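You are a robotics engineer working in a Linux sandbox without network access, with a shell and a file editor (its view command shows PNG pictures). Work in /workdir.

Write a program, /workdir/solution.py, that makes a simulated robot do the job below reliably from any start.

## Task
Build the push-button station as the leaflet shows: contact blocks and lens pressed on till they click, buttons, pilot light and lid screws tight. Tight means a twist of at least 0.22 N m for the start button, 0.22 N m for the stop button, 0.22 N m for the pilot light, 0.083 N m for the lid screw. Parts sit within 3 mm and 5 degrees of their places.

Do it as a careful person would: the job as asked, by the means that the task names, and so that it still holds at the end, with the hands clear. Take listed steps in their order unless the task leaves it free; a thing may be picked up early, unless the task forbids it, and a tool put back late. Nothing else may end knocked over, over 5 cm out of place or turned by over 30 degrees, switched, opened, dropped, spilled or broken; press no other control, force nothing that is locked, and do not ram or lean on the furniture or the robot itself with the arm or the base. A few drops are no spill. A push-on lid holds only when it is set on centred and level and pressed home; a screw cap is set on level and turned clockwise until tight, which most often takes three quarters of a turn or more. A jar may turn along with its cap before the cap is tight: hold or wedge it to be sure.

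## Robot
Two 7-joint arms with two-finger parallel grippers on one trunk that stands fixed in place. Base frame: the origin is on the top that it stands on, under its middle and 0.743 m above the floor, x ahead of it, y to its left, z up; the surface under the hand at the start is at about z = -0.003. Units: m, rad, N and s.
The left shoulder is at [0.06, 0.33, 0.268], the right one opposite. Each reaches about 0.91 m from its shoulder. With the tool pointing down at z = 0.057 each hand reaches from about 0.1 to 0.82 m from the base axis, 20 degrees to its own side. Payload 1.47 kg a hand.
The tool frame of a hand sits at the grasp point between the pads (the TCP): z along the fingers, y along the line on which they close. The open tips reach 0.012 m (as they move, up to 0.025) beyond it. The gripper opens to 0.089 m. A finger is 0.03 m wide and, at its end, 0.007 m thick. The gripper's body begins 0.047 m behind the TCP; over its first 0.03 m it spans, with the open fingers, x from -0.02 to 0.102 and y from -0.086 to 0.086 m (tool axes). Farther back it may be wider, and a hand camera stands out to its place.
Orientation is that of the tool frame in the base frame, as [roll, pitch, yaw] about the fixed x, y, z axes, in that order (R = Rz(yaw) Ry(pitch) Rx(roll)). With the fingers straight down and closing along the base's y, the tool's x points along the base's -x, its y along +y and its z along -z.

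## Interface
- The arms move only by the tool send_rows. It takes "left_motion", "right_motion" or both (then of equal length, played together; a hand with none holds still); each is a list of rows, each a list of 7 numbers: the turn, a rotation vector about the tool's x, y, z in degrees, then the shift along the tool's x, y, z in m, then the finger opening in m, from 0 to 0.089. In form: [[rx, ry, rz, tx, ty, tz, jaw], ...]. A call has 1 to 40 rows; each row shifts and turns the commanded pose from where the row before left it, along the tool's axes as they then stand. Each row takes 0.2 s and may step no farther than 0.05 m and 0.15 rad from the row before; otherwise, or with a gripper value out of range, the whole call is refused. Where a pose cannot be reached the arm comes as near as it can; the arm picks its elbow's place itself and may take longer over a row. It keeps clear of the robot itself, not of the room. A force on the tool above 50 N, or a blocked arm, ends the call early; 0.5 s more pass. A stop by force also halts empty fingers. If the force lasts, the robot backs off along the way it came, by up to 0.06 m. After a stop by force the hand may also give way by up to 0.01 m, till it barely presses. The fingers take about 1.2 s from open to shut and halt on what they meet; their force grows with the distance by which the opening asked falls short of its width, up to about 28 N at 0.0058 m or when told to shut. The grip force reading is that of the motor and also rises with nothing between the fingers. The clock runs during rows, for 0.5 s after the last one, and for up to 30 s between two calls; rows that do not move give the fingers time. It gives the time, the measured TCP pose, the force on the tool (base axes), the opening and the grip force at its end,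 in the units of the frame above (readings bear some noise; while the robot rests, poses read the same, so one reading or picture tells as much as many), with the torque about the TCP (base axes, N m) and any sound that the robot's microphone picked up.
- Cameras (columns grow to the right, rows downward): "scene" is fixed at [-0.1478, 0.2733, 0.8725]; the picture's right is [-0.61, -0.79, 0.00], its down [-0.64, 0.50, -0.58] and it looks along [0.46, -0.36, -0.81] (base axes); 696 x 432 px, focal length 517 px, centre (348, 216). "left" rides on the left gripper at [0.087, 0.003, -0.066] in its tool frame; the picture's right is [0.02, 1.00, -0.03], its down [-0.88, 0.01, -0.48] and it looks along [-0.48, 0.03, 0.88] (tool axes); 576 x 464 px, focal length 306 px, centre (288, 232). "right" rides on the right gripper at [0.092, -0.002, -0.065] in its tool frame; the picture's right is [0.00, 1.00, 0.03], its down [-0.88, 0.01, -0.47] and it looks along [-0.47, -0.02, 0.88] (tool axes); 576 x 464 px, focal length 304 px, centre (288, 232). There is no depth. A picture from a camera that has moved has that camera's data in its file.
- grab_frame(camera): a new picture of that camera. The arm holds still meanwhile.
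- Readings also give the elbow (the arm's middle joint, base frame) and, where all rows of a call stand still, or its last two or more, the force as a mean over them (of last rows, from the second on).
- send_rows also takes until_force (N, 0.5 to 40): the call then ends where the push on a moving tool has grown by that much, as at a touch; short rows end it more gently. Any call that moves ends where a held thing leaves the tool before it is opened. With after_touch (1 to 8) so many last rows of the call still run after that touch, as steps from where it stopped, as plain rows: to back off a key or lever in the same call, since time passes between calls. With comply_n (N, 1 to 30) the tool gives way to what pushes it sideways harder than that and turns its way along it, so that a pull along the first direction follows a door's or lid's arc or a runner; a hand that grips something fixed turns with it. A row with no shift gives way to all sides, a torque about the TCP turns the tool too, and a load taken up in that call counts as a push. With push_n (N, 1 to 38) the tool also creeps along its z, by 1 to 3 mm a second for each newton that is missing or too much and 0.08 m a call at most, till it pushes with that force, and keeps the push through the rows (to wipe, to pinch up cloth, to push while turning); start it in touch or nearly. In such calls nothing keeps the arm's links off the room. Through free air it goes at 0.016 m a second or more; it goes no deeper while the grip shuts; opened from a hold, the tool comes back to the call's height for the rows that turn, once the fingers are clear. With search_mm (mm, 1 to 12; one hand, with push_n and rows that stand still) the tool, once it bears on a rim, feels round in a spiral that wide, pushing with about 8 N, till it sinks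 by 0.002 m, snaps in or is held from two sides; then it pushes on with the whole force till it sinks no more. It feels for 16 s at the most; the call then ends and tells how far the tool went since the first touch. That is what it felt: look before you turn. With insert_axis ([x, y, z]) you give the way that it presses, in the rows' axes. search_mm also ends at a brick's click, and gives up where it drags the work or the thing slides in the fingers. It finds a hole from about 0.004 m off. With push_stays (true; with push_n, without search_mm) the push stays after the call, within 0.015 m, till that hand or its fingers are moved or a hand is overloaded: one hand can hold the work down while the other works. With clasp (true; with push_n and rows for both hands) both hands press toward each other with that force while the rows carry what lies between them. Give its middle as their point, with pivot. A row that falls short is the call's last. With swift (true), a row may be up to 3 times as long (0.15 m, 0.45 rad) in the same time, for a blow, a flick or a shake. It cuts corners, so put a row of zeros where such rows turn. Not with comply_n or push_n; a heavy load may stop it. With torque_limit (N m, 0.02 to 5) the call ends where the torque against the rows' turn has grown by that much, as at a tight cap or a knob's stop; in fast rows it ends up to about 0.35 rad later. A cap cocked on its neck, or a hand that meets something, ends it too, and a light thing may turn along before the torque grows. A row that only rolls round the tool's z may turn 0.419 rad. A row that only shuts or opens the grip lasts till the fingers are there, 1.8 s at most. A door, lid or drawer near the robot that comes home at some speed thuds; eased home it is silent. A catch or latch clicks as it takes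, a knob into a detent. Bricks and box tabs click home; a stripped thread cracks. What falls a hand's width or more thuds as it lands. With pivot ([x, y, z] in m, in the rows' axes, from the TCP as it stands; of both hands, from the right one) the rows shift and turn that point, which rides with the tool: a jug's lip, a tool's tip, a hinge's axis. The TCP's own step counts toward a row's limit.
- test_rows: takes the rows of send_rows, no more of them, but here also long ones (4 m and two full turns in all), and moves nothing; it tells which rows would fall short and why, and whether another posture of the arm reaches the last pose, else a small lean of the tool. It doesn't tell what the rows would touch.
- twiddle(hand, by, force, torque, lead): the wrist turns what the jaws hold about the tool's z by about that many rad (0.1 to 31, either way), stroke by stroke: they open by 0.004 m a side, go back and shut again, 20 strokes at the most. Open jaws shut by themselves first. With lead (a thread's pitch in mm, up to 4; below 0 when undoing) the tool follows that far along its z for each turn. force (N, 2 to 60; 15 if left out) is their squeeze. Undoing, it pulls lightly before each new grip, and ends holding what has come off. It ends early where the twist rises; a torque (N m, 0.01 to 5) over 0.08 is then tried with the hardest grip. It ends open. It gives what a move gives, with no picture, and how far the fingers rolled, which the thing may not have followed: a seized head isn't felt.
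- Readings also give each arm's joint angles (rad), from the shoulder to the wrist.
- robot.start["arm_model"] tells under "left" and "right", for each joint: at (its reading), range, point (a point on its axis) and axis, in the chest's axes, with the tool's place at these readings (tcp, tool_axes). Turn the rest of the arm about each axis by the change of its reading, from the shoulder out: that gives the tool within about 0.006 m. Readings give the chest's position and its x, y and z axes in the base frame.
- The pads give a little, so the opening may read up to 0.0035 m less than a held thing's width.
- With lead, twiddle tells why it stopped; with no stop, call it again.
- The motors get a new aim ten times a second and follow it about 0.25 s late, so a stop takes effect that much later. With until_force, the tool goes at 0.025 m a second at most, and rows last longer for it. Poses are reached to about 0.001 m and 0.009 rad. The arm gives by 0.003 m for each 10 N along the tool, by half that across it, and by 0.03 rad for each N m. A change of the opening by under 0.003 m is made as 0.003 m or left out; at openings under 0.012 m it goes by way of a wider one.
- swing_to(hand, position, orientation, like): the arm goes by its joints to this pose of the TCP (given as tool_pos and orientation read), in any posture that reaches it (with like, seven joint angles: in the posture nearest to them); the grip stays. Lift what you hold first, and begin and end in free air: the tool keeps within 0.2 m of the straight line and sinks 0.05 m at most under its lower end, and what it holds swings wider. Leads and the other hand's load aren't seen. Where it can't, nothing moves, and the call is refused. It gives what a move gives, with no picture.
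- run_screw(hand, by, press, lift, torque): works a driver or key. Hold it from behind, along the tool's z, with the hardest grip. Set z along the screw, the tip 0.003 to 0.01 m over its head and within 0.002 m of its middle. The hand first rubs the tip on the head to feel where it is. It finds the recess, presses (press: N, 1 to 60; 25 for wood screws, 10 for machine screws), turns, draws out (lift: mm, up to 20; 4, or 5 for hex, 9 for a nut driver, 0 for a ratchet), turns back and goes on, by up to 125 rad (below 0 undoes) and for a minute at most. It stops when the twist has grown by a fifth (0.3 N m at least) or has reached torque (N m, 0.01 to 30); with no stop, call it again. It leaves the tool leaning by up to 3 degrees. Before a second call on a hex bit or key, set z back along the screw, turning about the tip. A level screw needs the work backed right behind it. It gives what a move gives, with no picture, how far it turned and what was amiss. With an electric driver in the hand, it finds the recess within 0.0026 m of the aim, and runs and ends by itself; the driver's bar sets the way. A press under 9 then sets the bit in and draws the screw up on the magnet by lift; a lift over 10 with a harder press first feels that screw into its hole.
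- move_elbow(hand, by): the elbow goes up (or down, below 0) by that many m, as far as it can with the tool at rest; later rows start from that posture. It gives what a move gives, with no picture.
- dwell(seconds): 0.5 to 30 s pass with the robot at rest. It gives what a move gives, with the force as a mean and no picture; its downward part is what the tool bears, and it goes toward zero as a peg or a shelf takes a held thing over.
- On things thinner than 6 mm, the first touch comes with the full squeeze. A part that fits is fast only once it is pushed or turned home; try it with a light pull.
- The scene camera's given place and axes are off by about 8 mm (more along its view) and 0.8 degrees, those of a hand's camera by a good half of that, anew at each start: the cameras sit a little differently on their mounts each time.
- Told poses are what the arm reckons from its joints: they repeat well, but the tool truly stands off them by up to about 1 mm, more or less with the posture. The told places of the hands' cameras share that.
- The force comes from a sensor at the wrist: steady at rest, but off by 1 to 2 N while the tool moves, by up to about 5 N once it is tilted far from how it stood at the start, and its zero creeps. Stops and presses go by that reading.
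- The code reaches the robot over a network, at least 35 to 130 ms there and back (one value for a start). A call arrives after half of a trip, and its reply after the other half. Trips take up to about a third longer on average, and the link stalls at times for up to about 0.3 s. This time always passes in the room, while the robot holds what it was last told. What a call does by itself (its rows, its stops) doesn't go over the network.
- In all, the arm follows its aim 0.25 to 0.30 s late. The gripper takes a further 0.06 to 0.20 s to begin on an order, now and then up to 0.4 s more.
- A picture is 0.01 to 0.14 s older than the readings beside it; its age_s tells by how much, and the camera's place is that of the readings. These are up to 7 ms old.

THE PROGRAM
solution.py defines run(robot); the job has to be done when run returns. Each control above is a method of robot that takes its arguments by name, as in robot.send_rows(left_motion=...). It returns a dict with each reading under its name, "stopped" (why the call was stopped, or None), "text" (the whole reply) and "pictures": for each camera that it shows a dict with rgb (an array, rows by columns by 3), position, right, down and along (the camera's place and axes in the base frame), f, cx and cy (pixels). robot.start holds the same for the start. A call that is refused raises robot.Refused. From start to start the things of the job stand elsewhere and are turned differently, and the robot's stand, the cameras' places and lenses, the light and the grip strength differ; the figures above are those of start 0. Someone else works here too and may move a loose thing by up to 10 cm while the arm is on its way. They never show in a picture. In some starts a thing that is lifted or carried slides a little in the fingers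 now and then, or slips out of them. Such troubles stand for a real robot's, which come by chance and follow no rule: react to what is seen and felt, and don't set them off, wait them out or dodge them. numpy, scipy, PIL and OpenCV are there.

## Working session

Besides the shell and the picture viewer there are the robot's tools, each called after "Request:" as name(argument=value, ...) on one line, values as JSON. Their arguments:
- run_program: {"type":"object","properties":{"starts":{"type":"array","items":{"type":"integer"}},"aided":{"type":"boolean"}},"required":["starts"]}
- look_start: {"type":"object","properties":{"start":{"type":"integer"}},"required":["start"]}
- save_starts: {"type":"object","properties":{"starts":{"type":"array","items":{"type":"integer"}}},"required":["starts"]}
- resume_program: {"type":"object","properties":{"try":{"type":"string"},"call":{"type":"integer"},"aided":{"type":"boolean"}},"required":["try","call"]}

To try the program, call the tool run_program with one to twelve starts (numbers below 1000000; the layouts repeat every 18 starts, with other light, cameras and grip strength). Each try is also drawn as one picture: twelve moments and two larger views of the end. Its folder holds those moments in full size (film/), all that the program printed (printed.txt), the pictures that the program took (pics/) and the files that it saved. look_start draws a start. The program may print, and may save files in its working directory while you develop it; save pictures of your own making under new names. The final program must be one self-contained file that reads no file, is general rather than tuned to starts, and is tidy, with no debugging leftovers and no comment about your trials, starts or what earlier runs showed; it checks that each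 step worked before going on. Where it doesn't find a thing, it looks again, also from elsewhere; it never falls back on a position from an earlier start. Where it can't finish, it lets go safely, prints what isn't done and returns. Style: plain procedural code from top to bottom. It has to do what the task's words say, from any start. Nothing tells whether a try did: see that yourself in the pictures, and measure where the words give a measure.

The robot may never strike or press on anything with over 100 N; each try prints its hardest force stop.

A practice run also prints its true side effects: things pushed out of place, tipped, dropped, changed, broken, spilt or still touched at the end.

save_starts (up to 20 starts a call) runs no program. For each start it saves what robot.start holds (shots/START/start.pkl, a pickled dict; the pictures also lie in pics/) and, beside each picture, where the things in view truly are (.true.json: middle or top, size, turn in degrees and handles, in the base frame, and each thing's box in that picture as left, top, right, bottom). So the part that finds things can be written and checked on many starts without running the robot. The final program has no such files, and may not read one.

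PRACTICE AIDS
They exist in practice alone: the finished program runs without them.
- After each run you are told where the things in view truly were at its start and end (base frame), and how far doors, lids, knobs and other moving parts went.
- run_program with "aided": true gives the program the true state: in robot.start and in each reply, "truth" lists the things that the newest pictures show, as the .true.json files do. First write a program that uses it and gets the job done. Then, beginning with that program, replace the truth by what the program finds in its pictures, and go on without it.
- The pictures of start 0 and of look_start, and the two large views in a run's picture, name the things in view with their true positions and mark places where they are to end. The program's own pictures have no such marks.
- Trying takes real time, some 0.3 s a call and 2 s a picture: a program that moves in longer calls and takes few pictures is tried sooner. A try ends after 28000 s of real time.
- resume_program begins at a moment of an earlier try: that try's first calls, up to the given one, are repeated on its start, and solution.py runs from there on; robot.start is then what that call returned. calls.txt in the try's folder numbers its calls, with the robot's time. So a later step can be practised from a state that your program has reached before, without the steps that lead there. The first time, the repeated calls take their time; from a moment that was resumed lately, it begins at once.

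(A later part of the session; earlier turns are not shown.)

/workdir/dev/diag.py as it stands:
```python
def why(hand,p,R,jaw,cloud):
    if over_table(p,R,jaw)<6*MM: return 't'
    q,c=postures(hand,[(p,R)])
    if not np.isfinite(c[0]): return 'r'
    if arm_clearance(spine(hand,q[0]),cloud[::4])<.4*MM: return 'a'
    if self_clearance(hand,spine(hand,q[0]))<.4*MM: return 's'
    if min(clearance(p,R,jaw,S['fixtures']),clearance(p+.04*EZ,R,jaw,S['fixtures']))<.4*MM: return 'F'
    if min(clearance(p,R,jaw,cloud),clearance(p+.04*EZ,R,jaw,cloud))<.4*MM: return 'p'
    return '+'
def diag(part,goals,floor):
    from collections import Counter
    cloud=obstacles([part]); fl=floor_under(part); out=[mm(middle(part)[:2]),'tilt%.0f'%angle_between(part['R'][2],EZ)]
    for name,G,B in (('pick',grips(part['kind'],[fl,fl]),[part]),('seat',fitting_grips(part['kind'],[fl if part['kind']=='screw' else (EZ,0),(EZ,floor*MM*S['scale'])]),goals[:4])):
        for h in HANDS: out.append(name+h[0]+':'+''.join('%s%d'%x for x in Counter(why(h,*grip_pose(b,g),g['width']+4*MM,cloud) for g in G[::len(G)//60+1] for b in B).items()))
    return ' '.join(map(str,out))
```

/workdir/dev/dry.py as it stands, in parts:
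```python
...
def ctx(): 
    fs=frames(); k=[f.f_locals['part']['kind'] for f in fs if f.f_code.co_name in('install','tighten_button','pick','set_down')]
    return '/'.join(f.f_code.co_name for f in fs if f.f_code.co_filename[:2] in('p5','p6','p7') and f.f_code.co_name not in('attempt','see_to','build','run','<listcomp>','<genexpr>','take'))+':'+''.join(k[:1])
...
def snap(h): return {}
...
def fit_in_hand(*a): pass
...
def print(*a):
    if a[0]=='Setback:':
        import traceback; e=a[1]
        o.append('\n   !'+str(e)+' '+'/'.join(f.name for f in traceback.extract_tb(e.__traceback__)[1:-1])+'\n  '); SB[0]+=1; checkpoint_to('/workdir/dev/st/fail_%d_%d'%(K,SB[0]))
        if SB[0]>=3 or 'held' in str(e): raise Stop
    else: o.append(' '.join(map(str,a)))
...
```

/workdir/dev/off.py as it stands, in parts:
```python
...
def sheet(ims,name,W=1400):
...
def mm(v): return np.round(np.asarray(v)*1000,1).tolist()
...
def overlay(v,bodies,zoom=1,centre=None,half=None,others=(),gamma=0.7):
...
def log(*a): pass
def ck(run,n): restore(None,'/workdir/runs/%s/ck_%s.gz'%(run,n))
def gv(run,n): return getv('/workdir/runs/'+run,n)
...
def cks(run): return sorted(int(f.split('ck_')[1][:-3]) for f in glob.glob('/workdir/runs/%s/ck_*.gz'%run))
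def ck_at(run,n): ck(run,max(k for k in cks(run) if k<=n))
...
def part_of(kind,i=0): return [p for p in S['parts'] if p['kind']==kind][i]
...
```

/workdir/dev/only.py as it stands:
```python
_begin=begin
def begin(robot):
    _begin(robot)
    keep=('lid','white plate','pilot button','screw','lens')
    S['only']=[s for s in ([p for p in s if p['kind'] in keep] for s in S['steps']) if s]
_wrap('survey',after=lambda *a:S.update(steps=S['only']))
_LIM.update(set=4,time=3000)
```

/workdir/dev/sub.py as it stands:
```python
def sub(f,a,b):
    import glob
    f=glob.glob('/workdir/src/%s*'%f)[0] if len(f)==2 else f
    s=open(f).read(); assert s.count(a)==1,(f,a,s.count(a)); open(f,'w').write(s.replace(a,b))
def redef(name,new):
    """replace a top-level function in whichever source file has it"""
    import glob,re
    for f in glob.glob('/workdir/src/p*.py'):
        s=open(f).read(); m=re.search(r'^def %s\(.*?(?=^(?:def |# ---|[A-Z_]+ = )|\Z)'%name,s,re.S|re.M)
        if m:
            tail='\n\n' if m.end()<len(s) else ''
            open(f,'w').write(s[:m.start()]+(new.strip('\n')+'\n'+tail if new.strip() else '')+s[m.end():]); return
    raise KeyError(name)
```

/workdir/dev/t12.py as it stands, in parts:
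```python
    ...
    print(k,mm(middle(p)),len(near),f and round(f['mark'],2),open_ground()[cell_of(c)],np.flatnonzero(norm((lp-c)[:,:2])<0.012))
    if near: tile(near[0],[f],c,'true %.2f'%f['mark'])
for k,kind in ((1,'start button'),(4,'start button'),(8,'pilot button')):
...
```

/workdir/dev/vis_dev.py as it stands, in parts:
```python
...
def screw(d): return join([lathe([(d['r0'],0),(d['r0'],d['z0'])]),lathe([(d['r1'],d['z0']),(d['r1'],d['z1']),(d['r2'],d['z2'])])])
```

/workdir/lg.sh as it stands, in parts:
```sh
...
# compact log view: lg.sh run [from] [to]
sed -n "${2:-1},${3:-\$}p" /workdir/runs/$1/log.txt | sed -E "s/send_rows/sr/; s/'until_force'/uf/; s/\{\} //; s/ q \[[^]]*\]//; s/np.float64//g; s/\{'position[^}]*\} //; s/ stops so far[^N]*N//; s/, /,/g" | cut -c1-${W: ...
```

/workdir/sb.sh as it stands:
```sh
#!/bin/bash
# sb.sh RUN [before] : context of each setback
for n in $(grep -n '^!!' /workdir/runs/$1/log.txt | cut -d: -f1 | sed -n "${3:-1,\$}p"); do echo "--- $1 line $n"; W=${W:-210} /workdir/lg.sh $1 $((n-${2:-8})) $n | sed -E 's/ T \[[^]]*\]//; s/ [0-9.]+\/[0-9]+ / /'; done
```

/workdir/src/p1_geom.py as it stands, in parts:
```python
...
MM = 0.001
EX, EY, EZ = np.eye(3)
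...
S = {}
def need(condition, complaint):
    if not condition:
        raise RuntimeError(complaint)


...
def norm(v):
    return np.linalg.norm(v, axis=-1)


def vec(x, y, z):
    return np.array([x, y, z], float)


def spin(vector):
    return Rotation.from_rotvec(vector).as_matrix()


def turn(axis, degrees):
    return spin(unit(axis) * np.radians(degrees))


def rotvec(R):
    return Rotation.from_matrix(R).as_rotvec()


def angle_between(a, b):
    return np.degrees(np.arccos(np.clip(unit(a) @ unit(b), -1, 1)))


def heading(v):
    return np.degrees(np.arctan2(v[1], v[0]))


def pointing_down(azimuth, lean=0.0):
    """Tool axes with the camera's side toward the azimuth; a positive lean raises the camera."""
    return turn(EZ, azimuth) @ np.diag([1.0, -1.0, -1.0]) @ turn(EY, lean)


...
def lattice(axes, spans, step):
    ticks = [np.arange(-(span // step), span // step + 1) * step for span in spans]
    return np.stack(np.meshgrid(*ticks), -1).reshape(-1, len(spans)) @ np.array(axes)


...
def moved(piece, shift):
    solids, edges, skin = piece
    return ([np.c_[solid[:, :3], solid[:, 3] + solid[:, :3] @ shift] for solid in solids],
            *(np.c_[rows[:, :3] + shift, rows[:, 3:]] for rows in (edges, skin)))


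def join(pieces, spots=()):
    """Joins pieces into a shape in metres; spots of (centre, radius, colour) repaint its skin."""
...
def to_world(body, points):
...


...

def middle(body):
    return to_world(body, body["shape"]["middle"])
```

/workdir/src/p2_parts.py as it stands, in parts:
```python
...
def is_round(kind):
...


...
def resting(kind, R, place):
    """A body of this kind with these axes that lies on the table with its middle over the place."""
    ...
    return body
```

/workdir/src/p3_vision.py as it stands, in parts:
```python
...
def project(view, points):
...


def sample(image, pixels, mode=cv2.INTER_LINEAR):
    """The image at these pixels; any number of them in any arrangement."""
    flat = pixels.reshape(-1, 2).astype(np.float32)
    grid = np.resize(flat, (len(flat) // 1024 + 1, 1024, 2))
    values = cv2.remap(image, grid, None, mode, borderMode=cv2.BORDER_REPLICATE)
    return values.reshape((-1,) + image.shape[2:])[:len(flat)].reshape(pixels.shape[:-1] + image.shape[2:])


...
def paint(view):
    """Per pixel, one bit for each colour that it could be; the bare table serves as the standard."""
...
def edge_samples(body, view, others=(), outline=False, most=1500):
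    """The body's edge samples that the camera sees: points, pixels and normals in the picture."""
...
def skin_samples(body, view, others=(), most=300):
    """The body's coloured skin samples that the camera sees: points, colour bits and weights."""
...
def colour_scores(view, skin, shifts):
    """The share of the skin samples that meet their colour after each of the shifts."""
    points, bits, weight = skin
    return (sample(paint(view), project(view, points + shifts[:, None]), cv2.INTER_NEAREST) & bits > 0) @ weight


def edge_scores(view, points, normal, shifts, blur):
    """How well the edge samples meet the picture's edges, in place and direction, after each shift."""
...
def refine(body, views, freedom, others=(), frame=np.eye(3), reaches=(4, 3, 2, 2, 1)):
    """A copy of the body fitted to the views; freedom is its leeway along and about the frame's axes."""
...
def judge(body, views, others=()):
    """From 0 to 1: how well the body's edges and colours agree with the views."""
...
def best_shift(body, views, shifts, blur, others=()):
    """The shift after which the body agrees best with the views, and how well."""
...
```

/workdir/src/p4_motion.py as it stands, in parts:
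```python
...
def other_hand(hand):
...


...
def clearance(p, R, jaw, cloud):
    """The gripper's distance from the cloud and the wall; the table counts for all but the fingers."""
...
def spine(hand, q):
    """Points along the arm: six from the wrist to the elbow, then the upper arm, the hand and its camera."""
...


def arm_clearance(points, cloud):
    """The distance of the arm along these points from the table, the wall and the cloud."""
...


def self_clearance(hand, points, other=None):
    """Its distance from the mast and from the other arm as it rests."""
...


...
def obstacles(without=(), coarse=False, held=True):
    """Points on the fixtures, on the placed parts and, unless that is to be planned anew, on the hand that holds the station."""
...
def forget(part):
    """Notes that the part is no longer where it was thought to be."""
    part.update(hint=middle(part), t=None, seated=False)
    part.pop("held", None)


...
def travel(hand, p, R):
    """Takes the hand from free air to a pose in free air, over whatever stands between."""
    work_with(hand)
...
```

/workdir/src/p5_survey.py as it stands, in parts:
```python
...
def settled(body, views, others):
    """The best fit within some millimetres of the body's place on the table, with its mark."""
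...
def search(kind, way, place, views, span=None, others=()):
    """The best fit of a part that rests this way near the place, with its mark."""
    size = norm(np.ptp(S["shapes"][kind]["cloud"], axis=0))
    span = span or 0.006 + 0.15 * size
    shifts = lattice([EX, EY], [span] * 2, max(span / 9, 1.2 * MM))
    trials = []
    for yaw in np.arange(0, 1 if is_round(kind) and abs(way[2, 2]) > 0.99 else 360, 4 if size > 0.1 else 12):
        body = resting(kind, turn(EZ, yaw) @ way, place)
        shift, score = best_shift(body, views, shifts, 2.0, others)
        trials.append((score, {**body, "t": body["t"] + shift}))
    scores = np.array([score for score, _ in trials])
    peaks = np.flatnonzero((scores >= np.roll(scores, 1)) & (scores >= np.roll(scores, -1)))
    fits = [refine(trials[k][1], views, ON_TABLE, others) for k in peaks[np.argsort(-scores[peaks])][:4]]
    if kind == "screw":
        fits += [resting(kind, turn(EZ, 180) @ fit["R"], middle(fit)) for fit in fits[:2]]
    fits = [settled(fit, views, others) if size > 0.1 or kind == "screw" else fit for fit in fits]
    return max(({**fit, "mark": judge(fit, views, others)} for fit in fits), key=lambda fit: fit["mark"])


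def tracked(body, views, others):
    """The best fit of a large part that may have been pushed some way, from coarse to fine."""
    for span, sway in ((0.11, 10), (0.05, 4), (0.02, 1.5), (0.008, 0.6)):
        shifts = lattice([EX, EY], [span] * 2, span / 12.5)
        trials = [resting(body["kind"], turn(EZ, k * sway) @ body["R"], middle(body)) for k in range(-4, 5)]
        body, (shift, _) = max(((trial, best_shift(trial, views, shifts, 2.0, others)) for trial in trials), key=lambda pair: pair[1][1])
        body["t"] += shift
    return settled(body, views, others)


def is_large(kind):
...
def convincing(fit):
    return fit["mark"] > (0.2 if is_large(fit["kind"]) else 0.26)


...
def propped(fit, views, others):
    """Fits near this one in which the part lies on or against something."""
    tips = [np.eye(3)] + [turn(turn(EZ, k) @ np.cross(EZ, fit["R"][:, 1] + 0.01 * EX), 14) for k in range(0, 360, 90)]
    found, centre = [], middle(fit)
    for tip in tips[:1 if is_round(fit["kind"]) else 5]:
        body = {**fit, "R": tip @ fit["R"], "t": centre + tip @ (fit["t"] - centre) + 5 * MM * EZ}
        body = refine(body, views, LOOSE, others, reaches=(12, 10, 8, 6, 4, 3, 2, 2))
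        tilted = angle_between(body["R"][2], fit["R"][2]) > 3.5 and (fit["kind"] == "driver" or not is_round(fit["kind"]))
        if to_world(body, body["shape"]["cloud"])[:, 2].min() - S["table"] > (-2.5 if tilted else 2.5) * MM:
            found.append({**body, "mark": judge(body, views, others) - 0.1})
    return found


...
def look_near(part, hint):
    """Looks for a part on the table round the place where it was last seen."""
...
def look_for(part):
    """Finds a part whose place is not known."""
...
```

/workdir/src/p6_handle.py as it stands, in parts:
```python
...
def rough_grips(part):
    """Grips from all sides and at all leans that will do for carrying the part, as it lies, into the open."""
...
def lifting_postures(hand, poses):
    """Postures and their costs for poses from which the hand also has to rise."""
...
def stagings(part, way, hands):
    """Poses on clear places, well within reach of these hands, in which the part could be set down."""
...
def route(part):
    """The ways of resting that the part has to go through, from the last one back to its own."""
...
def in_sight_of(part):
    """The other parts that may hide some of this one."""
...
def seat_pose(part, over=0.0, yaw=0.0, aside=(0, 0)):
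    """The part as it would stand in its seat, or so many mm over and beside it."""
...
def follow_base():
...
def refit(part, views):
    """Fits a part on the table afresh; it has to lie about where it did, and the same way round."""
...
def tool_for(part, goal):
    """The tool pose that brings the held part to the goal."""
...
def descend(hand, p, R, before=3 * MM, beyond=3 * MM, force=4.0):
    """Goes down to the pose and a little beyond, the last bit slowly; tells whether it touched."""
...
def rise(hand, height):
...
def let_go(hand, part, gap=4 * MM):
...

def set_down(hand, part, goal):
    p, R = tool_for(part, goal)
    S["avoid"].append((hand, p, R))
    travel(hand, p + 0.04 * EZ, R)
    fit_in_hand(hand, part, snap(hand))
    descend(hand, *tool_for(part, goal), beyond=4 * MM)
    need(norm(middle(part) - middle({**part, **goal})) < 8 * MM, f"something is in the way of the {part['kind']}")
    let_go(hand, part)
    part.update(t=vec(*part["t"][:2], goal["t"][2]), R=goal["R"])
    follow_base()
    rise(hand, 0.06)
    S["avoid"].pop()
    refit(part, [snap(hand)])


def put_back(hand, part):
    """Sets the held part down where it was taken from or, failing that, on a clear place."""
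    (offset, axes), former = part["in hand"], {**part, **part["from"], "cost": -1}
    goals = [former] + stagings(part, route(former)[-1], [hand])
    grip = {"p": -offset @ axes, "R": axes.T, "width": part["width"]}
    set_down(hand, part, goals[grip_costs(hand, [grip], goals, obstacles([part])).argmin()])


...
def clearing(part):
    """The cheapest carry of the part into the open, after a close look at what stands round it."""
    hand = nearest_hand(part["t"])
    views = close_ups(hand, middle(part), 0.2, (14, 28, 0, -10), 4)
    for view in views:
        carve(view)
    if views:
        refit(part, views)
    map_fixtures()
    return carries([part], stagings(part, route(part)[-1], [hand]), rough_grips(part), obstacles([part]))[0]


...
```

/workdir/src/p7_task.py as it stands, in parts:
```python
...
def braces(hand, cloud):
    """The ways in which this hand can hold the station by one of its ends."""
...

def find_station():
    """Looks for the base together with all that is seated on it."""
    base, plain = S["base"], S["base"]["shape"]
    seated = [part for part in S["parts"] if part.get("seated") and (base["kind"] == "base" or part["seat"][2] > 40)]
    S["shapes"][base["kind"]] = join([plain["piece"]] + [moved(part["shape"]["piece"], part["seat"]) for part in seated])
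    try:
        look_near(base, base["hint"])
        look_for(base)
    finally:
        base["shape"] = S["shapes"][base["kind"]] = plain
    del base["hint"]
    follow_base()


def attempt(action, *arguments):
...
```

```bash
cd /workdir && python - <<'E'
exec(open('dev/sub.py').read())
sub('p3','def sample(image, pixels, mode=cv2.INTER_LINEAR):','def sample(image, pixels, mode=cv2.INTER_LINEAR, border=cv2.BORDER_REPLICATE):')
sub('p3','borderMode=cv2.BORDER_REPLICATE)','borderMode=border)')
sub('p3','''    return (sample(paint(view), project(view, points + shifts[:, None]), cv2.INTER_NEAREST) & bits > 0) @ weight''','''    pixels = project(view, points + shifts[:, None])
    return (sample(paint(view), pixels, cv2.INTER_NEAREST, cv2.BORDER_CONSTANT) & bits > 0) @ weight''')
E
export OMP_NUM_THREADS=1 OPENBLAS_NUM_THREADS=1; (python dev/t30.py 044_start24 > dev/a.out 2>&1 & python dev/t30.py 041_start14 041_start8 > dev/b.out 2>&1; wait; cat dev/a.out dev/b.out | grep -E -i "bad| - ")
```

```text
044_start24 129 base 0.36 BAD0.25 BAD0.28 OK ok ok BAD0.25 - OK bad0.25 4.1s
044_start24 282 base 0.43 ok OK OK ok - - - - - 4.4s
044_start24 339 base 0.52 BAD0.21 - - BAD0.30 - - - OK OK 3.8s
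044_start24 368 base 0.34 - - - - - - - - - 3.7s
044_start24 409 box 0.62 ok OK BAD0.29 ok ok ok OK OK OK 2.3s
044_start24 484 box 0.51 ok OK BAD0.39 ok ok ok OK OK OK 2.3s
044_start24 533 box 0.56 BAD0.24 - BAD0.40 BAD0.25 - BAD0.20 - - - 2.6s
044_start24 560 box 0.58 ok OK OK BAD0.34 BAD0.22 BAD0.21 OK bad0.22 OK 2.7s
044_start24 638 box 0.69 BAD0.23 OK OK BAD0.35 ok ok OK OK OK 3.3s
044_start24 753 box 0.74 ok OK OK ok BAD0.28 ok OK OK OK 3.3s
044_start24 856 box 0.65 BAD0.31 - - ok BAD0.28 BAD0.30 - - - 3.0s
044_start24 917 box 0.56 ok OK OK ok ok ok bad0.22 OK bad0.26 2.9s
044_start24 964 box 0.65 BAD0.29 - - ok BAD0.33 - - bad0.20 - 2.9s
044_start24 1172 box 0.70 BAD0.28 OK OK ok BAD0.32 BAD0.36 OK bad0.32 bad0.35 2.9s
044_start24 1253 box 0.83 BAD0.36 - BAD0.52 ok ok - - - - 1.9s
041_start14 68 base 0.27 ok - - ok - - - - - 4.5s
041_start14 341 box 0.61 BAD0.23 OK OK BAD0.30 ok ok - - OK 3.4s
041_start14 368 box 0.71 BAD0.26 - - BAD0.29 - - - - - 2.7s
041_start14 424 box 0.76 BAD0.30 - BAD0.33 BAD0.40 - - - - - 3.2s
041_start14 480 box 0.72 BAD0.35 OK BAD0.42 BAD0.38 - - - - - 3.1s
041_start14 583 box 0.57 ok OK OK ok BAD0.48 ok OK OK OK 2.8s
041_start14 612 box 0.52 BAD0.39 - - ok BAD0.28 BAD0.22 - - - 3.2s
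041_start8 130 box 0.44 ok OK BAD0.27 ok ok ok OK OK OK 2.5s
041_start8 291 box 0.39 BAD0.21 - - - - - - - - 2.6s
041_start8 318 box 0.74 ok - OK BAD0.33 - - - OK - 3.3s
041_start8 387 box 0.66 - - - BAD0.37 BAD0.29 - - - - 2.5s
041_start8 453 box 0.66 BAD0.23 - - BAD0.33 - - - - - 2.8s
041_start8 736 box 0.56 - - - - - - - - - 1.3s
041_start8 751 box 0.56 - - - BAD0.35 - - - - - 1.3s
041_start8 807 box 0.32 - - - - - - - - - 3.0s
```

```bash
cd /workdir && cat > dev/t32.py <<'E'
exec(open('dev/off.py').read())
ims=[]
for run,n in (('044_start24',533),('044_start24',856),('041_start14',368),('041_start14',424),('044_start24',339),('044_start24',1253)):
    ck_at(run,n); v=gv(run,n); b=S['base']; refit(b,[v]); o=[x for x in in_sight_of(b) if not x.get('seated')]
    c={**b,'t':b['t']+b['R'][:,0]*0.012}; f=tracked(c,[v],o); z=np.zeros((1,3))
    print(run,n,mm(f['t']-b['t']),round(f['mark'],2),best_shift(f,[v],z,2.0,o)[1],best_shift(b,[v],z,2.0,o)[1])
    ims.append(cv2.resize(overlay(v,[f]),None,fx=.8,fy=.8))
sheet(ims,'a')
E
export OMP_NUM_THREADS=1 OPENBLAS_NUM_THREADS=1; python dev/t32.py
```

```text
044_start24 533 [-1.0, 0.2, -0.4] 0.17 0.3474925441044645 0.3629027787273945
044_start24 856 [-0.5, -9.8, -0.1] 0.09 0.3120211457595076 0.20209550511806568
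041_start14 368 [10.1, -7.5, 0.6] 0.07 0.3312677236768535 0.2596552827448454
041_start14 424 [1.9, 0.4, 0.3] 0.17 0.32919223765047495 0.29003976492745803
044_start24 339 [0.5, 12.4, 0.8] 0.15 0.24799311586442557 0.41239786820257107
044_start24 1253 [-0.1, -3.3, 0.3] 0.21 0.3478909406956817 0.32666246729393406
```

View /workdir/v/a.png

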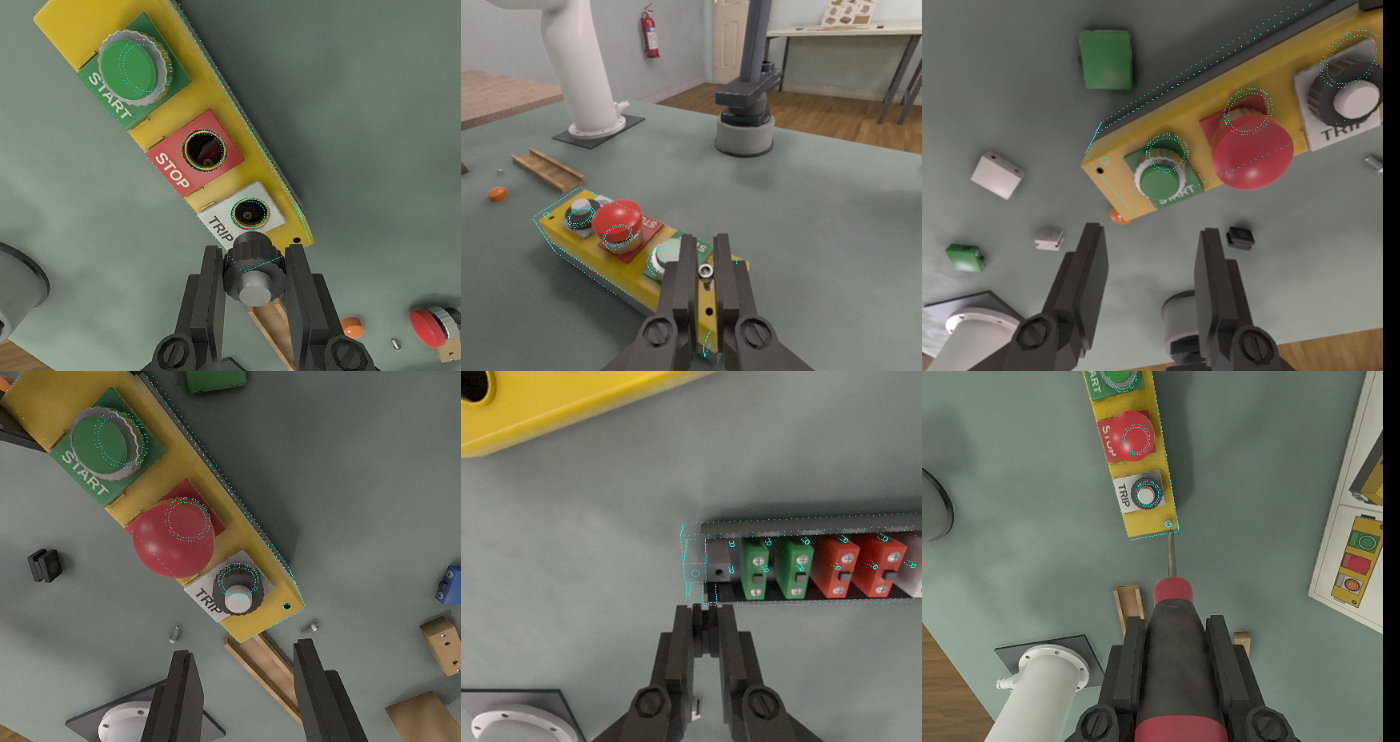

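```bash
cd /workdir && python - <<'E'
exec(open('dev/sub.py').read())
redef('refit','''
def whole_shape(part):
    """The part's shape together with all that shows of the parts seated on it."""
    seated = [other for other in S["parts"] if part is S["base"] and other.get("seated") and (part["kind"] == "base" or other["seat"][2] > 40)]
    return join([part["shape"]["piece"]] + [moved(other["shape"]["piece"], other["seat"]) for other in seated])


def rival_pose(part, fit, views):
    """A pose that suits the views clearly better than the fit, had the part been pushed or taken the wrong way round."""
    others = [other for other in in_sight_of(part) if not (part is S["base"] and other.get("seated"))]
    if not is_large(part["kind"]):
        rival = settled(search(part["kind"], part["R"], middle(part), views, 0.016, others), views, others)
    elif fit["mark"] < 0.56:
        fit = {**fit, "shape": whole_shape(part)}
        rival = tracked(fit, views, others)
    else:
        return None
    return {"t": rival["t"], "R": rival["R"]} if rival["mark"] > judge(fit, views, others) + 0.06 else None


def refit(part, views):
    """Fits a part on the table afresh; it has to lie about where it did, and the same way round."""
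    former, fit = dict(part), settled(part, views, in_sight_of(part))
    rival = rival_pose(part, fit, views)
    if rival:
        part.update(rival)
        follow_base()
        fit = settled(part, views, in_sight_of(part))
    yaw = rotvec(fit["R"] @ former["R"].T)[2]
    part.update({**fit, "R": spin(EZ * yaw) @ former["R"]} if convincing(fit) else former)
    follow_base()
    if not convincing(fit):
        forget(part)
        raise RuntimeError(f"the {part['kind']} is not where it was")
    need(norm(middle(part) - middle(former)) < 0.015 and abs(yaw) < 0.25, f"the {part['kind']} lies otherwise than it seemed to")
''')
E
export OMP_NUM_THREADS=1 OPENBLAS_NUM_THREADS=1; (python dev/t30.py 044_start24 > dev/a.out 2>&1 & python dev/t30.py 041_start14 041_start8 > dev/b.out 2>&1; wait; cat dev/a.out dev/b.out | grep -E -i "bad| - |Error")
```

```text
044_start24 129 base 0.36 BAD0.28 BAD0.28 OK ok ok ok - OK - 4.5s
044_start24 282 base 0.43 ok bad0.27 bad0.28 - ok BAD0.27 OK OK OK 6.0s
044_start24 339 base 0.52 BAD0.21 - - BAD0.30 BAD0.21 - - bad0.21 - 4.0s
044_start24 368 base 0.34 - - - - - - - bad0.26 bad0.27 3.9s
044_start24 409 box 0.62 ok OK BAD0.29 ok ok ok OK OK bad0.60 2.4s
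044_start24 484 box 0.51 ok OK OK ok ok ok OK OK - 2.6s
044_start24 533 box 0.56 BAD0.24 - BAD0.40 BAD0.25 - BAD0.20 OK OK bad0.25 2.7s
044_start24 560 box 0.58 BAD0.30 OK OK BAD0.34 BAD0.25 BAD0.21 OK OK OK 3.0s
044_start24 638 box 0.69 BAD0.23 OK OK ok ok ok OK OK - 3.6s
044_start24 753 box 0.74 BAD0.30 OK OK ok ok ok bad0.49 OK OK 4.1s
044_start24 856 box 0.65 BAD0.31 - bad0.31 ok BAD0.28 BAD0.30 - bad0.25 - 3.1s
044_start24 917 box 0.56 BAD0.34 OK OK BAD0.22 BAD0.38 BAD0.42 OK OK OK 3.9s
044_start24 964 box 0.65 BAD0.29 bad0.34 OK ok BAD0.33 BAD0.23 OK OK OK 4.2s
044_start24 1172 box 0.70 BAD0.28 OK OK ok ok ok OK OK OK 4.0s
044_start24 1253 box 0.83 BAD0.36 OK OK ok ok BAD0.20 OK OK OK 2.5s
041_start14 68 base 0.27 BAD0.20 - - - BAD0.21 - - bad0.22 - 4.6s
041_start14 135 box 0.57 ok OK OK ok ok ok OK OK bad0.35 3.3s
041_start14 368 box 0.71 BAD0.26 - - BAD0.29 - - - - - 3.9s
041_start14 424 box 0.76 BAD0.30 bad0.48 OK BAD0.40 BAD0.24 - OK OK OK 4.2s
041_start14 480 box 0.72 BAD0.35 OK BAD0.42 BAD0.38 ok BAD0.25 OK OK OK 4.0s
041_start14 583 box 0.57 ok OK OK ok BAD0.48 BAD0.28 OK OK OK 3.9s
041_start14 612 box 0.52 BAD0.39 - bad0.43 ok BAD0.28 BAD0.22 bad0.43 bad0.40 bad0.43 3.9s
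041_start8 130 box 0.44 ok OK BAD0.32 ok ok ok OK OK OK 3.1s
041_start8 291 box 0.39 BAD0.21 - - - - - - OK - 2.6s
041_start8 318 box 0.74 BAD0.29 OK bad0.28 BAD0.33 ok - OK OK bad0.33 3.8s
041_start8 387 box 0.66 - OK - BAD0.37 BAD0.29 - OK OK - 3.2s
041_start8 453 box 0.66 BAD0.23 - BAD0.22 BAD0.33 - - - OK OK 3.2s
041_start8 736 box 0.56 - - bad0.24 - - - - - bad0.35 1.8s
041_start8 751 box 0.56 - - - BAD0.35 - - - - - 1.7s
041_start8 807 box 0.32 - - - - - - OK - OK 3.1s
```

```bash
cd /workdir && cat > dev/t32.py <<'E'
exec(open('dev/off.py').read())
ims=[]
for run,n in (('044_start24',533),('044_start24',856),('041_start14',368),('041_start14',424),('044_start24',339),('044_start24',1253)):
    ck_at(run,n); v=gv(run,n); b=S['base']; refit(b,[v]); o=[x for x in in_sight_of(b) if not x.get('seated')]
    w={**b,'shape':whole_shape(b)}; body={**w,'t':b['t']+b['R'][:,0]*0.012}; z=np.zeros((1,3)); out=[]
    for span, sway in ((0.11, 10), (0.05, 4), (0.02, 1.5), (0.008, 0.6)):
        shifts = lattice([EX, EY], [span] * 2, span / 12.5)
        trials = [{**resting(body["kind"], turn(EZ, k * sway) @ body["R"], middle(body)),'shape':w['shape']} for k in range(-4, 5)]
        body, (shift, sc) = max(((trial, best_shift(trial, [v], shifts, 2.0, o)) for trial in trials), key=lambda pair: pair[1][1])
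        body["t"] += shift; out.append((mm(body['t']-b['t'])[:2],round(heading((body['R']@b['R'].T)[:,0]),1),round(sc,2)))
    pts,_,nr=edge_samples(w,v,o,most=120)
    print(run,n,'true %.2f'%best_shift(w,[v],z,2.0,o)[1],'col %.2f'%colour_scores(v,skin_samples(w,v,o,80),z)[0],'edge %.2f'%edge_scores(v,pts,nr,z,2.0)[0],len(pts),'judge %.2f'%judge(w,[v],o),*out)
E
export OMP_NUM_THREADS=1 OPENBLAS_NUM_THREADS=1; python dev/t32.py | sed 's/np.float64//g'
```

```text
044_start24 533 true 0.75 col 0.79 edge 0.64 80 judge 0.46 ([-0.0, -3.2], (0.0), (0.44)) ([-0.0, 0.8], (0.0), (0.72)) ([-0.0, 0.8], (0.0), (0.71)) ([-0.0, 0.2], (0.0), (0.75))
044_start24 856 true 0.43 col 0.56 edge 0.47 48 judge 0.43 ([-0.4, -3.2], (-0.0), (0.42)) ([3.6, 0.8], (-4.0), (0.48)) ([0.4, 0.8], (0.5), (0.68)) ([1.1, 0.2], (-1.9), (0.67))
041_start14 368 true 0.81 col 0.96 edge 0.54 59 judge 0.45 ([1.5, -3.1], (0.0), (0.44)) ([1.5, 0.9], (0.0), (0.63)) ([-0.1, -0.7], (-1.5), (0.69)) ([-0.8, -0.1], (0.3), (0.77))
041_start14 424 true 0.74 col 0.90 edge 0.52 66 judge 0.52 ([1.5, -3.1], (-0.0), (0.43)) ([1.5, 0.9], (-0.0), (0.75)) ([-0.1, 0.9], (-0.0), (0.79)) ([-0.1, 0.3], (-0.6), (0.77))
044_start24 339 true 0.47 col 0.68 edge 0.39 68 judge 0.45 ([0.0, -3.2], (0.0), (0.4)) ([0.0, 0.8], (0.0), (0.51)) ([0.0, -0.8], (0.0), (0.54)) ([0.7, 0.5], (0.6), (0.6))
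044_start24 1253 true 0.84 col 0.89 edge 0.64 56 judge 0.65 ([-0.4, -3.2], (-0.0), (0.48)) ([-0.4, 0.8], (-0.0), (0.84)) ([-0.4, -0.8], (-0.0), (0.83)) ([-1.0, -0.8], (-0.0), (0.86))
```

```bash
cd /workdir && python - <<'E'
exec(open('dev/sub.py').read())
sub('p1','''def middle(body):
    return to_world(body, body["shape"]["middle"])
''','''def middle(body):
    return to_world(body, body["shape"]["middle"])


def turned(body, R):
    """A copy of the body, turned about its middle."""
    return {**body, "R": R @ body["R"], "t": middle(body) + R @ (body["t"] - middle(body))}
''')
sub('p5','''trials = [resting(body["kind"], turn(EZ, k * sway) @ body["R"], middle(body)) for k in range(-4, 5)]''','''trials = [turned(body, turn(EZ, k * sway)) for k in range(-4, 5)]''')
sub('p5','''    found, centre = [], middle(fit)
    for tip in tips[:1 if is_round(fit["kind"]) else 5]:
        body = {**fit, "R": tip @ fit["R"], "t": centre + tip @ (fit["t"] - centre) + 5 * MM * EZ}
        body = refine(body, views,''','''    found = []
    for tip in tips[:1 if is_round(fit["kind"]) else 5]:
        body = refine(turned({**fit, "t": fit["t"] + 5 * MM * EZ}, tip), views,''')
sub('p5','''fits += [resting(kind, turn(EZ, 180) @ fit["R"], middle(fit)) for fit in fits[:2]]''','''fits += [turned(fit, turn(EZ, 180)) for fit in fits[:2]]''')
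E
export OMP_NUM_THREADS=1 OPENBLAS_NUM_THREADS=1; (python dev/t30.py 044_start24 > dev/a.out 2>&1 & python dev/t30.py 041_start14 041_start8 > dev/b.out 2>&1; wait; cat dev/a.out dev/b.out | grep -E -i "bad| - |Error")
```

```text
044_start24 129 base 0.36 ok BAD0.28 OK ok ok BAD0.26 - OK - 5.4s
044_start24 282 base 0.43 ok OK OK - ok - OK bad0.27 OK 4.8s
044_start24 339 base 0.52 BAD0.22 OK OK ok ok ok OK OK OK 4.6s
044_start24 409 box 0.62 ok bad0.61 BAD0.29 ok ok ok OK OK bad0.61 2.8s
044_start24 856 box 0.65 ok OK OK ok ok BAD0.40 OK OK OK 3.6s
044_start24 917 box 0.59 ok OK OK BAD0.22 BAD0.43 BAD0.41 OK OK OK 3.9s
044_start24 1172 box 0.70 ok OK OK ok ok ok OK OK bad0.43 4.2s
041_start14 68 base 0.27 BAD0.21 - - - BAD0.22 - - bad0.21 OK 5.5s
041_start14 135 box 0.57 ok OK OK ok ok ok OK OK bad0.36 3.8s
041_start8 166 box 0.46 ok OK OK BAD0.20 ok ok OK OK OK 3.1s
041_start8 291 box 0.39 ok OK OK ok ok ok OK OK - 3.5s
041_start8 736 box 0.56 - - - - ok ok OK bad0.21 - 2.6s
041_start8 751 box 0.55 - - - ok ok ok bad0.36 - - 2.8s
```

```bash
cd /workdir && python - <<'E'
exec(open('dev/sub.py').read())
sub('p5','''return fit["mark"] > (0.2 if is_large(fit["kind"]) else 0.26)''','''return fit["mark"] > (0.2 if fit["kind"] == "base" else 0.26)''')
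sub('p4','''    """Notes that the part is no longer where it was thought to be."""
    part.update(hint=middle(part), t=None, seated=False)''','''    """Notes that the part is no longer where it was thought to be; the base's old place stays barred meanwhile."""
    part.update(hint=middle(part), t=part["t"] if part is S["base"] else None, seated=False)''')
redef('find_station','''
def find_station():
    """Looks for the base together with all that is seated on it."""
    base, former = S["base"], dict(S["base"])
    S["shapes"][base["kind"]], base["t"] = whole_shape(base), None
    try:
        look_near(base, base["hint"])
        look_for(base)
    finally:
        base["shape"] = S["shapes"][base["kind"]] = former["shape"]
        base["t"] = former["t"] if base["t"] is None else base["t"]
    del base["hint"]
    follow_base()
''')
redef('set_down','''
def set_down(hand, part, goal):
    """Lowers the held part onto the table; after setbacks an early touch counts as the table too."""
    p, R = tool_for(part, goal)
    S["avoid"].append((hand, p, R))
    travel(hand, p + 0.04 * EZ, R)
    fit_in_hand(hand, part, snap(hand))
    descend(hand, *tool_for(part, goal), beyond=4 * MM)
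    short = norm(middle(part) - middle({**part, **goal}))
    need(short < 8 * MM * (1 + S["in a row"]), f"something is in the way of the {part['kind']}")
    let_go(hand, part)
    part.update(t=vec(*part["t"][:2], goal["t"][2]), R=goal["R"])
    follow_base()
    rise(hand, 0.06)
    S["avoid"].pop()
    if short > 6 * MM or angle_between(part["R"][2], route(part)[-1][2]) > 5:
        lose(part, "may have tipped as it was set down")
    refit(part, [snap(hand)])
''')
sub('p6','''goals = [former] + stagings(part, route(former)[-1], [hand])''','''goals = [former] + stagings(part, former["R"], [hand])''')
sub('p6','''stagings(part, route(part)[-1], [hand]), rough_grips(part)''','''stagings(part, part["R"], [hand]), rough_grips(part)''')
redef('forget','''
def lose(part, how):
    """Gives up the step, as the part is no longer where it was thought to be; the base's old place stays barred meanwhile."""
    part.update(hint=middle(part), t=part["t"] if part is S["base"] else None, seated=False)
    part.pop("held", None)
    raise RuntimeError(f"the {part['kind']} {how}")
''')
sub('p4','''                forget(part)
                raise RuntimeError(f"the {part['kind']} slipped out of the fingers")''','''                lose(part, "slipped out of the fingers")''')
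sub('p6','''        forget(part)
        raise RuntimeError(f"the {part['kind']} is not where it was")''','''        lose(part, "is not where it was")''')
sub('p6','''        forget(part)
        raise RuntimeError(f"the fingers missed the {part['kind']}")''','''        lose(part, "is not between the fingers")''')
sub('p7','''    forget(part)
    raise RuntimeError(f"the {part['kind']} does not sit in its place")''','''    lose(part, "does not sit in its place")''')
E
grep -n "forget" src/*.py dev/dry.py dev/hooks*.py dev/only.py; ./sb.sh 044_start24 9 | cut -c1-260; grep -n "would meet" runs/044_start24/log.txt | cut -c1-420
```

```text
--- 044_start24 line 1256
923 sr r 1 [324.0,-434.8,162.4] F [-0.2,0.7,0.7] w 0.0283 g 28.3
924 sr r 7 [325.6,-434.7,240.7] F [-0.2,0.5,-0.4] w 0.0283 g 27.9
   # brace left [98.5,0.0,61.0] 1.58 5 cpu 0.6
925 sr r 3 [325.4,-434.6,316.0] F [-0.3,0.6,-0.5] w 0.0283 g 27.8
- swing_to REFUSED it found no way there; nothing moved [325.3,92.2,316.0] [1.01,0.07,0.0,1.71,0.0,1.36,-0.74]
926 swing_to r 0 [430.4,-208.6,334.2] F [-0.4,0.5,-0.5] w 0.0283 g 27.8
- swing_to REFUSED it found no way there; nothing moved [325.3,92.2,316.0] [1.01,0.07,0.0,1.71,0.0,1.36,-0.74]
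927 sr r 10 [364.5,-20.2,323.2] F [-0.2,0.4,-0.5] w 0.0283 g 27.9 right hand out of reach,approached as far as the arm can: row 7 (row 7: the arm would meet the other arm; short by
928 sr r 5 [357.8,-1.2,307.9] F [-0.4,0.5,-0.4] w 0.0283 g 27.9 right hand out of reach,approached as far as the arm can: row 1 (row 1: the arm would meet the other arm; short b
!! Setback: the right arm did not get through
--- 044_start24 line 1462
1077 sr r 1 [330.0,89.4,220.9] F [0.2,0.7,-0.5] w 0.0276 g 27.9
1078 sr r 1 [327.5,96.3,221.6] F [0.3,0.8,-0.5] w 0.0276 g 28.0
1079 sr r 17 {uf: 2.5} [327.4,95.8,210.7] F [0.4,0.8,0.3] w 0.0276 g 27.7 stopped in row 15 (right hand): TOUCH
   # over driver [-5.2,1.9,-5.6] 
1080 sr r 1 [326.9,96.4,221.7] F [0.2,0.7,-0.7] w 0.0276 g 27.3
1081 sr r 1 [325.2,89.5,221.2] F [0.1,0.7,-0.6] w 0.0276 g 28.0
1082 sr r 17 {uf: 2.5} [325.7,90.9,207.9] F [0.7,1.0,0.5] w 0.0276 g 27.6 stopped in row 17 (right hand): TOUCH
   # over driver [-0.8,0.9,-8.6] 
1083 sr r 2 [325.5,90.1,238.1] F [0.4,0.7,-0.8] w 0.0276 g 28.1
!! Setback: a screw did not get tight
--- 044_start24 line 1536
1143 sr r 1 [314.3,-442.4,162.5] F [0.1,0.5,0.5] w 0.0283 g 28.0
1144 sr r 7 [311.4,-445.9,241.0] F [0.2,0.5,-0.6] w 0.0283 g 27.7
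   # brace left [98.5,0.0,61.0] 1.61 5 cpu 0.6
1145 sr r 3 [311.1,-446.8,316.6] F [0.0,0.5,-0.5] w 0.0283 g 27.9
- swing_to REFUSED it found no way there; nothing moved [325.6,92.2,316.0] [1.01,0.07,0.0,1.71,0.0,1.36,-0.74]
1146 swing_to r 0 [430.2,-223.6,338.0] F [0.2,0.4,-0.4] w 0.0283 g 27.6
- swing_to REFUSED it found no way there; nothing moved [325.6,92.2,316.0] [1.01,0.07,0.0,1.71,0.0,1.36,-0.74]
1147 sr r 10 [364.9,-26.2,324.9] F [0.2,0.2,-0.7] w 0.0283 g 28.3 right hand out of reach,approached as far as the arm can: row 7 (row 7: the arm would meet the other arm; short 
1148 sr r 5 [358.2,-9.1,311.2] F [0.2,0.4,-0.4] w 0.0283 g 28.0 right hand out of reach,approached as far as the arm can: row 1 (row 1: the arm would meet the robot's body; short 
!! Setback: the right arm did not get through
--- 044_start24 line 1891
1405 sr l 3 [308.2,-44.1,148.6] F [0.5,0.2,-2.1] w 0.0288 g 0.1
1406 snap left 5817
   # over lens [0.2,-0.1,0.1] seen
   # sits lens True 1 0.6
   # TRUE [('button box b',[305.0,6.0,22.0],-91.0,0),('amber lens',[308.0,-45.0,74.0],44.0,0)]
CHECKPOINT 1406
== park  cpu 180
1407 swing_to l 0 [508.6,423.0,246.3] F [1.0,-0.1,-2.1] w 0.0288 g 0.1
1408 swing_to l 0 [137.3,763.1,347.9] F [0.6,-0.2,-2.2] w 0.0288 g 0.0
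!! The station is built.
1254:927 1524.4/2629 send_rows r 10 {} [364.5, -20.2, 323.2] F [-0.2, 0.4, -0.5] T [-0.07, 0.0, 0.0] w 0.0283 g 27.9 q [0.55, -0.15, 0.23, 1.93, 0.04, 1.37, -0.66] right hand out of reach, approached as far as the arm can: row 7 (row 7: the arm would meet the other arm; short by 0.024 m and 0.07 rad)
1255:928 1525.4/2633 send_rows r 5 {} [357.8, -1.2, 307.9] F [-0.4, 0.5, -0.4] T [-0.09, -0.03, 0.01] w 0.0283 g 27.9 q [0.56, -0.12, 0.26, 1.94, 0.03, 1.33, -0.66] right hand out of reach, approached as far as the arm can: row 1 (row 1: the arm would meet the other arm; short by 0.005 m and 0.017 rad)
1260:930 1527.5/2640 send_rows r 1 {} [357.7, -1.2, 308.2] F [-0.3, 0.6, -0.3] T [-0.1, -0.02, 0.01] w 0.0283 g 28.0 q [0.56, -0.12, 0.26, 1.94, 0.03, 1.33, -0.66] right hand out of reach, approached as far as the arm can: row 1 (row 1: the arm would meet the other arm; short by 0.008 m and 0.0 rad)
1534:1147 1935.0/3886 send_rows r 10 {} [364.9, -26.2, 324.9] F [0.2, 0.2, -0.7] T [-0.07, 0.06, 0.03] w 0.0283 g 28.3 q [0.5, -0.17, 0.25, 1.94, 0.06, 1.36, -0.71] right hand out of reach, approached as far as the arm can: row 7 (row 7: the arm would meet the other arm; short by 0.025 m and 0.052 rad)
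1535:1148 1936.8/3895 send_rows r 5 {} [358.2, -9.1, 311.2] F [0.2, 0.4, -0.4] T [-0.1, 0.07, 0.03] w 0.0283 g 28.0 q [1.34, -0.16, -0.48, 1.96, -0.07, 1.32, -0.61] right hand out of reach, approached as far as the arm can: row 1 (row 1: the arm would meet the robot's body; short by 0.008 m and 0.017 rad)
```

```bash
cd /workdir && cat > dev/t33.py <<'E'
exec(open('dev/off.py').read())
import re
for d in sorted(glob.glob('runs/04*_start*')):
    run=d[5:]
    if not cks(run): continue
    q={}; loaded=False; least=(9,)
    for l in open(d+'/log.txt'):
        m=re.match(r'(\d+) \S+ (\w+) ([lr]) .* q (\[[^]]*\])(.*)',l)
        if not m: continue
        if not loaded: ck(run,cks(run)[0]); loaded=True
        h='left' if m.group(3)=='l' else 'right'; new=np.array(eval(m.group(4)))
        same=h in q and np.abs(new-q[h]).max()<0.03
        if same and 'would meet' not in l: continue
        q[h]=new
        if len(q)<2: continue
        a,b=spine(h,q[h]),spine(other_hand(h),q[other_hand(h)]); D=norm(a[:,None]-b); i,j=np.unravel_index(D.argmin(),D.shape)
        if 'would meet' in l: print(run,m.group(1),h,re.search(r'would meet ([^;]*)',l).group(1),'d %.3f'%D.min(),i,j,mm(a[i]),mm(b[j]),'mast %.3f'%norm(a[:,:2]).min())
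        else: least=min(least,(round(D[:13,:13].min(),3),m.group(1),*np.unravel_index(D[:13,:13].argmin(),(13,13))))
    print('   ',run,'least ok',*least)
E
export OMP_NUM_THREADS=1 OPENBLAS_NUM_THREADS=1; python dev/t33.py | cut -c1-170; ls runs/044_start24/film
```

```text
    040_start0 least ok 0.212 244 11 9
    040_start1 least ok 0.173 111 12 9
    040_start13 least ok 0.205 264 11 6
040_start14 173 left the other arm d 0.164 12 6 [127.9, -155.4, 509.2] [53.0, -292.6, 558.6] mast 0.119
    040_start14 least ok 0.156 172 12 6
    040_start4 least ok 0.19 294 12 6
040_start8 262 left the other arm d 0.149 12 6 [188.2, -230.4, 547.5] [53.3, -292.5, 558.6] mast 0.134
040_start8 340 left the other arm d 0.153 12 6 [191.2, -227.9, 550.0] [53.3, -292.5, 558.6] mast 0.134
    040_start8 least ok 0.153 339 12 6
    041_start0 least ok 0.202 384 12 0
    041_start11 least ok 0.193 174 11 8
    041_start13 least ok 0.168 214 11 9
    041_start14 least ok 0.195 506 12 0
    041_start8 least ok 0.191 87 11 9
    043_start0 least ok 0.207 436 12 1
    043_start11 least ok 0.19 134 11 8
    043_start13 least ok 0.184 518 12 1
    043_start8 least ok 0.169 401 12 2
    044_start20 least ok 0.204 147 12 10
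044_start22 13 right the robot's body d 0.480 13 13 [419.5, -341.9, 459.5] [363.9, 134.6, 459.7] mast 0.335
044_start22 15 right the robot's body d 0.480 13 13 [419.5, -341.9, 459.5] [363.9, 134.6, 459.7] mast 0.335
    044_start22 least ok 0.25 184 0 10
044_start24 927 right the other arm d 0.190 13 3 [362.6, -17.8, 421.0] [201.9, -57.7, 327.4] mast 0.269
044_start24 928 right the other arm d 0.183 13 3 [357.4, -0.9, 406.6] [201.9, -57.7, 327.4] mast 0.262
044_start24 930 right the other arm d 0.183 13 3 [357.4, -0.9, 406.6] [201.9, -57.7, 327.4] mast 0.262
044_start24 1147 right the other arm d 0.196 13 3 [367.4, -26.3, 425.5] [201.7, -57.3, 326.1] mast 0.273
044_start24 1148 right the robot's body d 0.184 13 3 [358.8, -8.9, 409.7] [201.7, -57.3, 326.1] mast 0.281
    044_start24 least ok 0.163 713 11 10
044_start27 401 left the other arm d 0.196 11 9 [247.3, -276.9, 370.0] [58.5, -320.6, 340.6] mast 0.168
044_start27 402 left the other arm d 0.198 11 9 [249.2, -276.3, 370.4] [58.5, -320.6, 340.6] mast 0.169
044_start27 403 left the other arm d 0.191 12 9 [244.3, -276.4, 330.4] [58.5, -320.6, 340.6] mast 0.246
044_start27 407 left the other arm d 0.178 12 10 [231.4, -282.2, 261.2] [60.1, -330.0, 268.0] mast 0.153
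    044_start27 least ok 0.175 127 11 9
00_0s.png
01_50s.png
02_147s.png
03_246s.png
04_379s.png
05_584s.png
06_822s.png
07_1075s.png
08_1328s.png
09_1636s.png
10_2019s.png
11_2442s.png
```

```bash
cd /workdir && grep -h "# brace" runs/043_start*/log.txt runs/044_start24/log.txt | cut -c1-60 | uniq | tr '\n' ';' | sed 's/   # brace//g; s/ cpu [0-9.]*//g'; echo; cat > dev/t34.py <<'E'
exec(open('dev/off.py').read())
run='044_start24'; ck_at(run,920); S['brace']=None
print(mm(S['base']['t']),heading(S['base']['R'][:,0]),mm(S['handles'][0]))
hand='right'; screw=part_of('screw',0); driver=S['driver']; driver['seat']=screw['seat']+19.6*EZ; standing=seat_pose(driver)
cloud=obstacles([S['base']],held=False); around=np.vstack([cloud,to_world(standing,standing['shape']['cloud'])])
opts=braces('left',around)
for o in opts:
    best=[]
    for az in range(0,360,20):
        p,R=to_world(standing,0.165*EZ),pointing_down(az)
        poses=[(p,R@turn(EZ,a)) for a in (0,45,90)]; qs,costs=lifting_postures(hand,poses)
        if np.isfinite(costs).all() and np.ptp(qs,axis=0).max()<2:
            sp=[spine(hand,q) for q in qs]
            r=[min(clearance(p,R,.045,o['cloud']) for p,R in poses),min(arm_clearance(s,o['cloud']) for s in sp),min(self_clearance(hand,s,o['spine']) for s in sp)]
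            best.append((round(costs.max()+o['cost']+0.03/max(min(r),1e-4),2),az,np.round(r,3).tolist()))
    print(mm(o['p']),round(angle_between(o['R'][:,2],-EZ)),round(o['cost'],2),min(best),max(best,key=lambda b:min(b[2])))
E
export OMP_NUM_THREADS=1 OPENBLAS_NUM_THREADS=1; python dev/t34.py | sed 's/np.float64//g'
```

```text
 left [-95.4, 0.0, 52.6] 1.5 18; left [-100.0, 0.0, 61.9] 2.42 1; left [-100.0, 0.0, 61.9] 2.42 1; left [-100.0, 0.0, 61.9] 2.42 4; left [-98.8, 0.0, 51.2] 1.76 19; left [-106.1, 0.0, 65.4] 2.59 1; left [-106.1, 0.0, 65.4] 2.59 1; left [-106.1, 0.0, 65.4] 2.59 5; left [-96.9, 0.0, 50.7] 1.91 17; left [-102.4, 0.0, 59.2] 2.53 1; left [-102.4, 0.0, 59.2] 2.53 1; left [-102.4, 0.0, 59.2] 2.55 1; left [-102.4, 0.0, 59.2] 2.55 1; left [-102.4, 0.0, 59.2] 2.55 5; left [-108.1, 0.0, 66.5] 1.59 19; left [-108.1, 0.0, 66.5] 1.59 1; left [-108.1, 0.0, 66.5] 1.59 1; left [-108.1, 0.0, 66.5] 1.59 5; right [90.8, 0.0, 49.1] 1.4 5; left [-90.8, 0.0, 49.1] 1.34 16; left [-93.9, 0.0, 52.1] 1.37 16; left [98.5, 0.0, 61.0] 1.58 5; left [98.5, 0.0, 61.0] 1.58 5; left [-96.6, 0.0, 56.5] 1.75 1; left [-96.6, 0.0, 56.5] 1.75 1; left [98.5, 0.0, 61.0] 1.61 5; left [98.5, 0.0, 61.0] 1.61 5; left [-96.6, 0.0, 56.5] 1.75 1; left [-96.6, 0.0, 56.5] 1.75 1; left [-96.6, 0.0, 56.5] 1.75 4;
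[304.8, 5.6, -3.8] -91.62024744911277 [318.0, -430.0, 0.0]
[-93.9, 0.0, 52.1] 35 2.74 ((302.81), 100, [-0.004, 0.119, -0.053]) ((302.95), 0, [-0.0, 0.119, -0.004])
[-96.6, 0.0, 56.5] 45 1.74 ((3.34), 20, [0.022, 0.143, 0.021]) ((3.34), 20, [0.022, 0.143, 0.021])
[-98.5, 0.0, 61.0] 53 2.34 ((3.35), 20, [0.036, 0.159, 0.047]) ((3.38), 0, [0.036, 0.159, 0.047])
[-101.1, 0.0, 45.9] 68 7.41 ((8.55), 40, [0.03, 0.075, 0.038]) ((8.6), 0, [0.03, 0.075, 0.038])
[-102.2, 0.0, 42.5] 78 4.57 ((5.47), 100, [0.036, 0.34, 0.103]) ((5.61), 0, [0.036, 0.34, 0.134])
[90.8, 0.0, 49.1] 25 0.58 ((300.64), 100, [0.015, -0.017, -0.033]) ((300.78), 0, [0.016, -0.017, -0.033])
[93.9, 0.0, 52.1] 35 0.79 ((300.86), 100, [0.025, -0.011, -0.027]) ((301.0), 0, [0.024, -0.011, -0.027])
[96.6, 0.0, 56.5] 45 0.98 ((301.05), 100, [0.036, 0.011, -0.005]) ((301.19), 0, [0.035, 0.011, -0.005])
[98.5, 0.0, 61.0] 53 1.58 ((3.3), 100, [0.036, 0.035, 0.018]) ((3.44), 0, [0.036, 0.035, 0.018])
```

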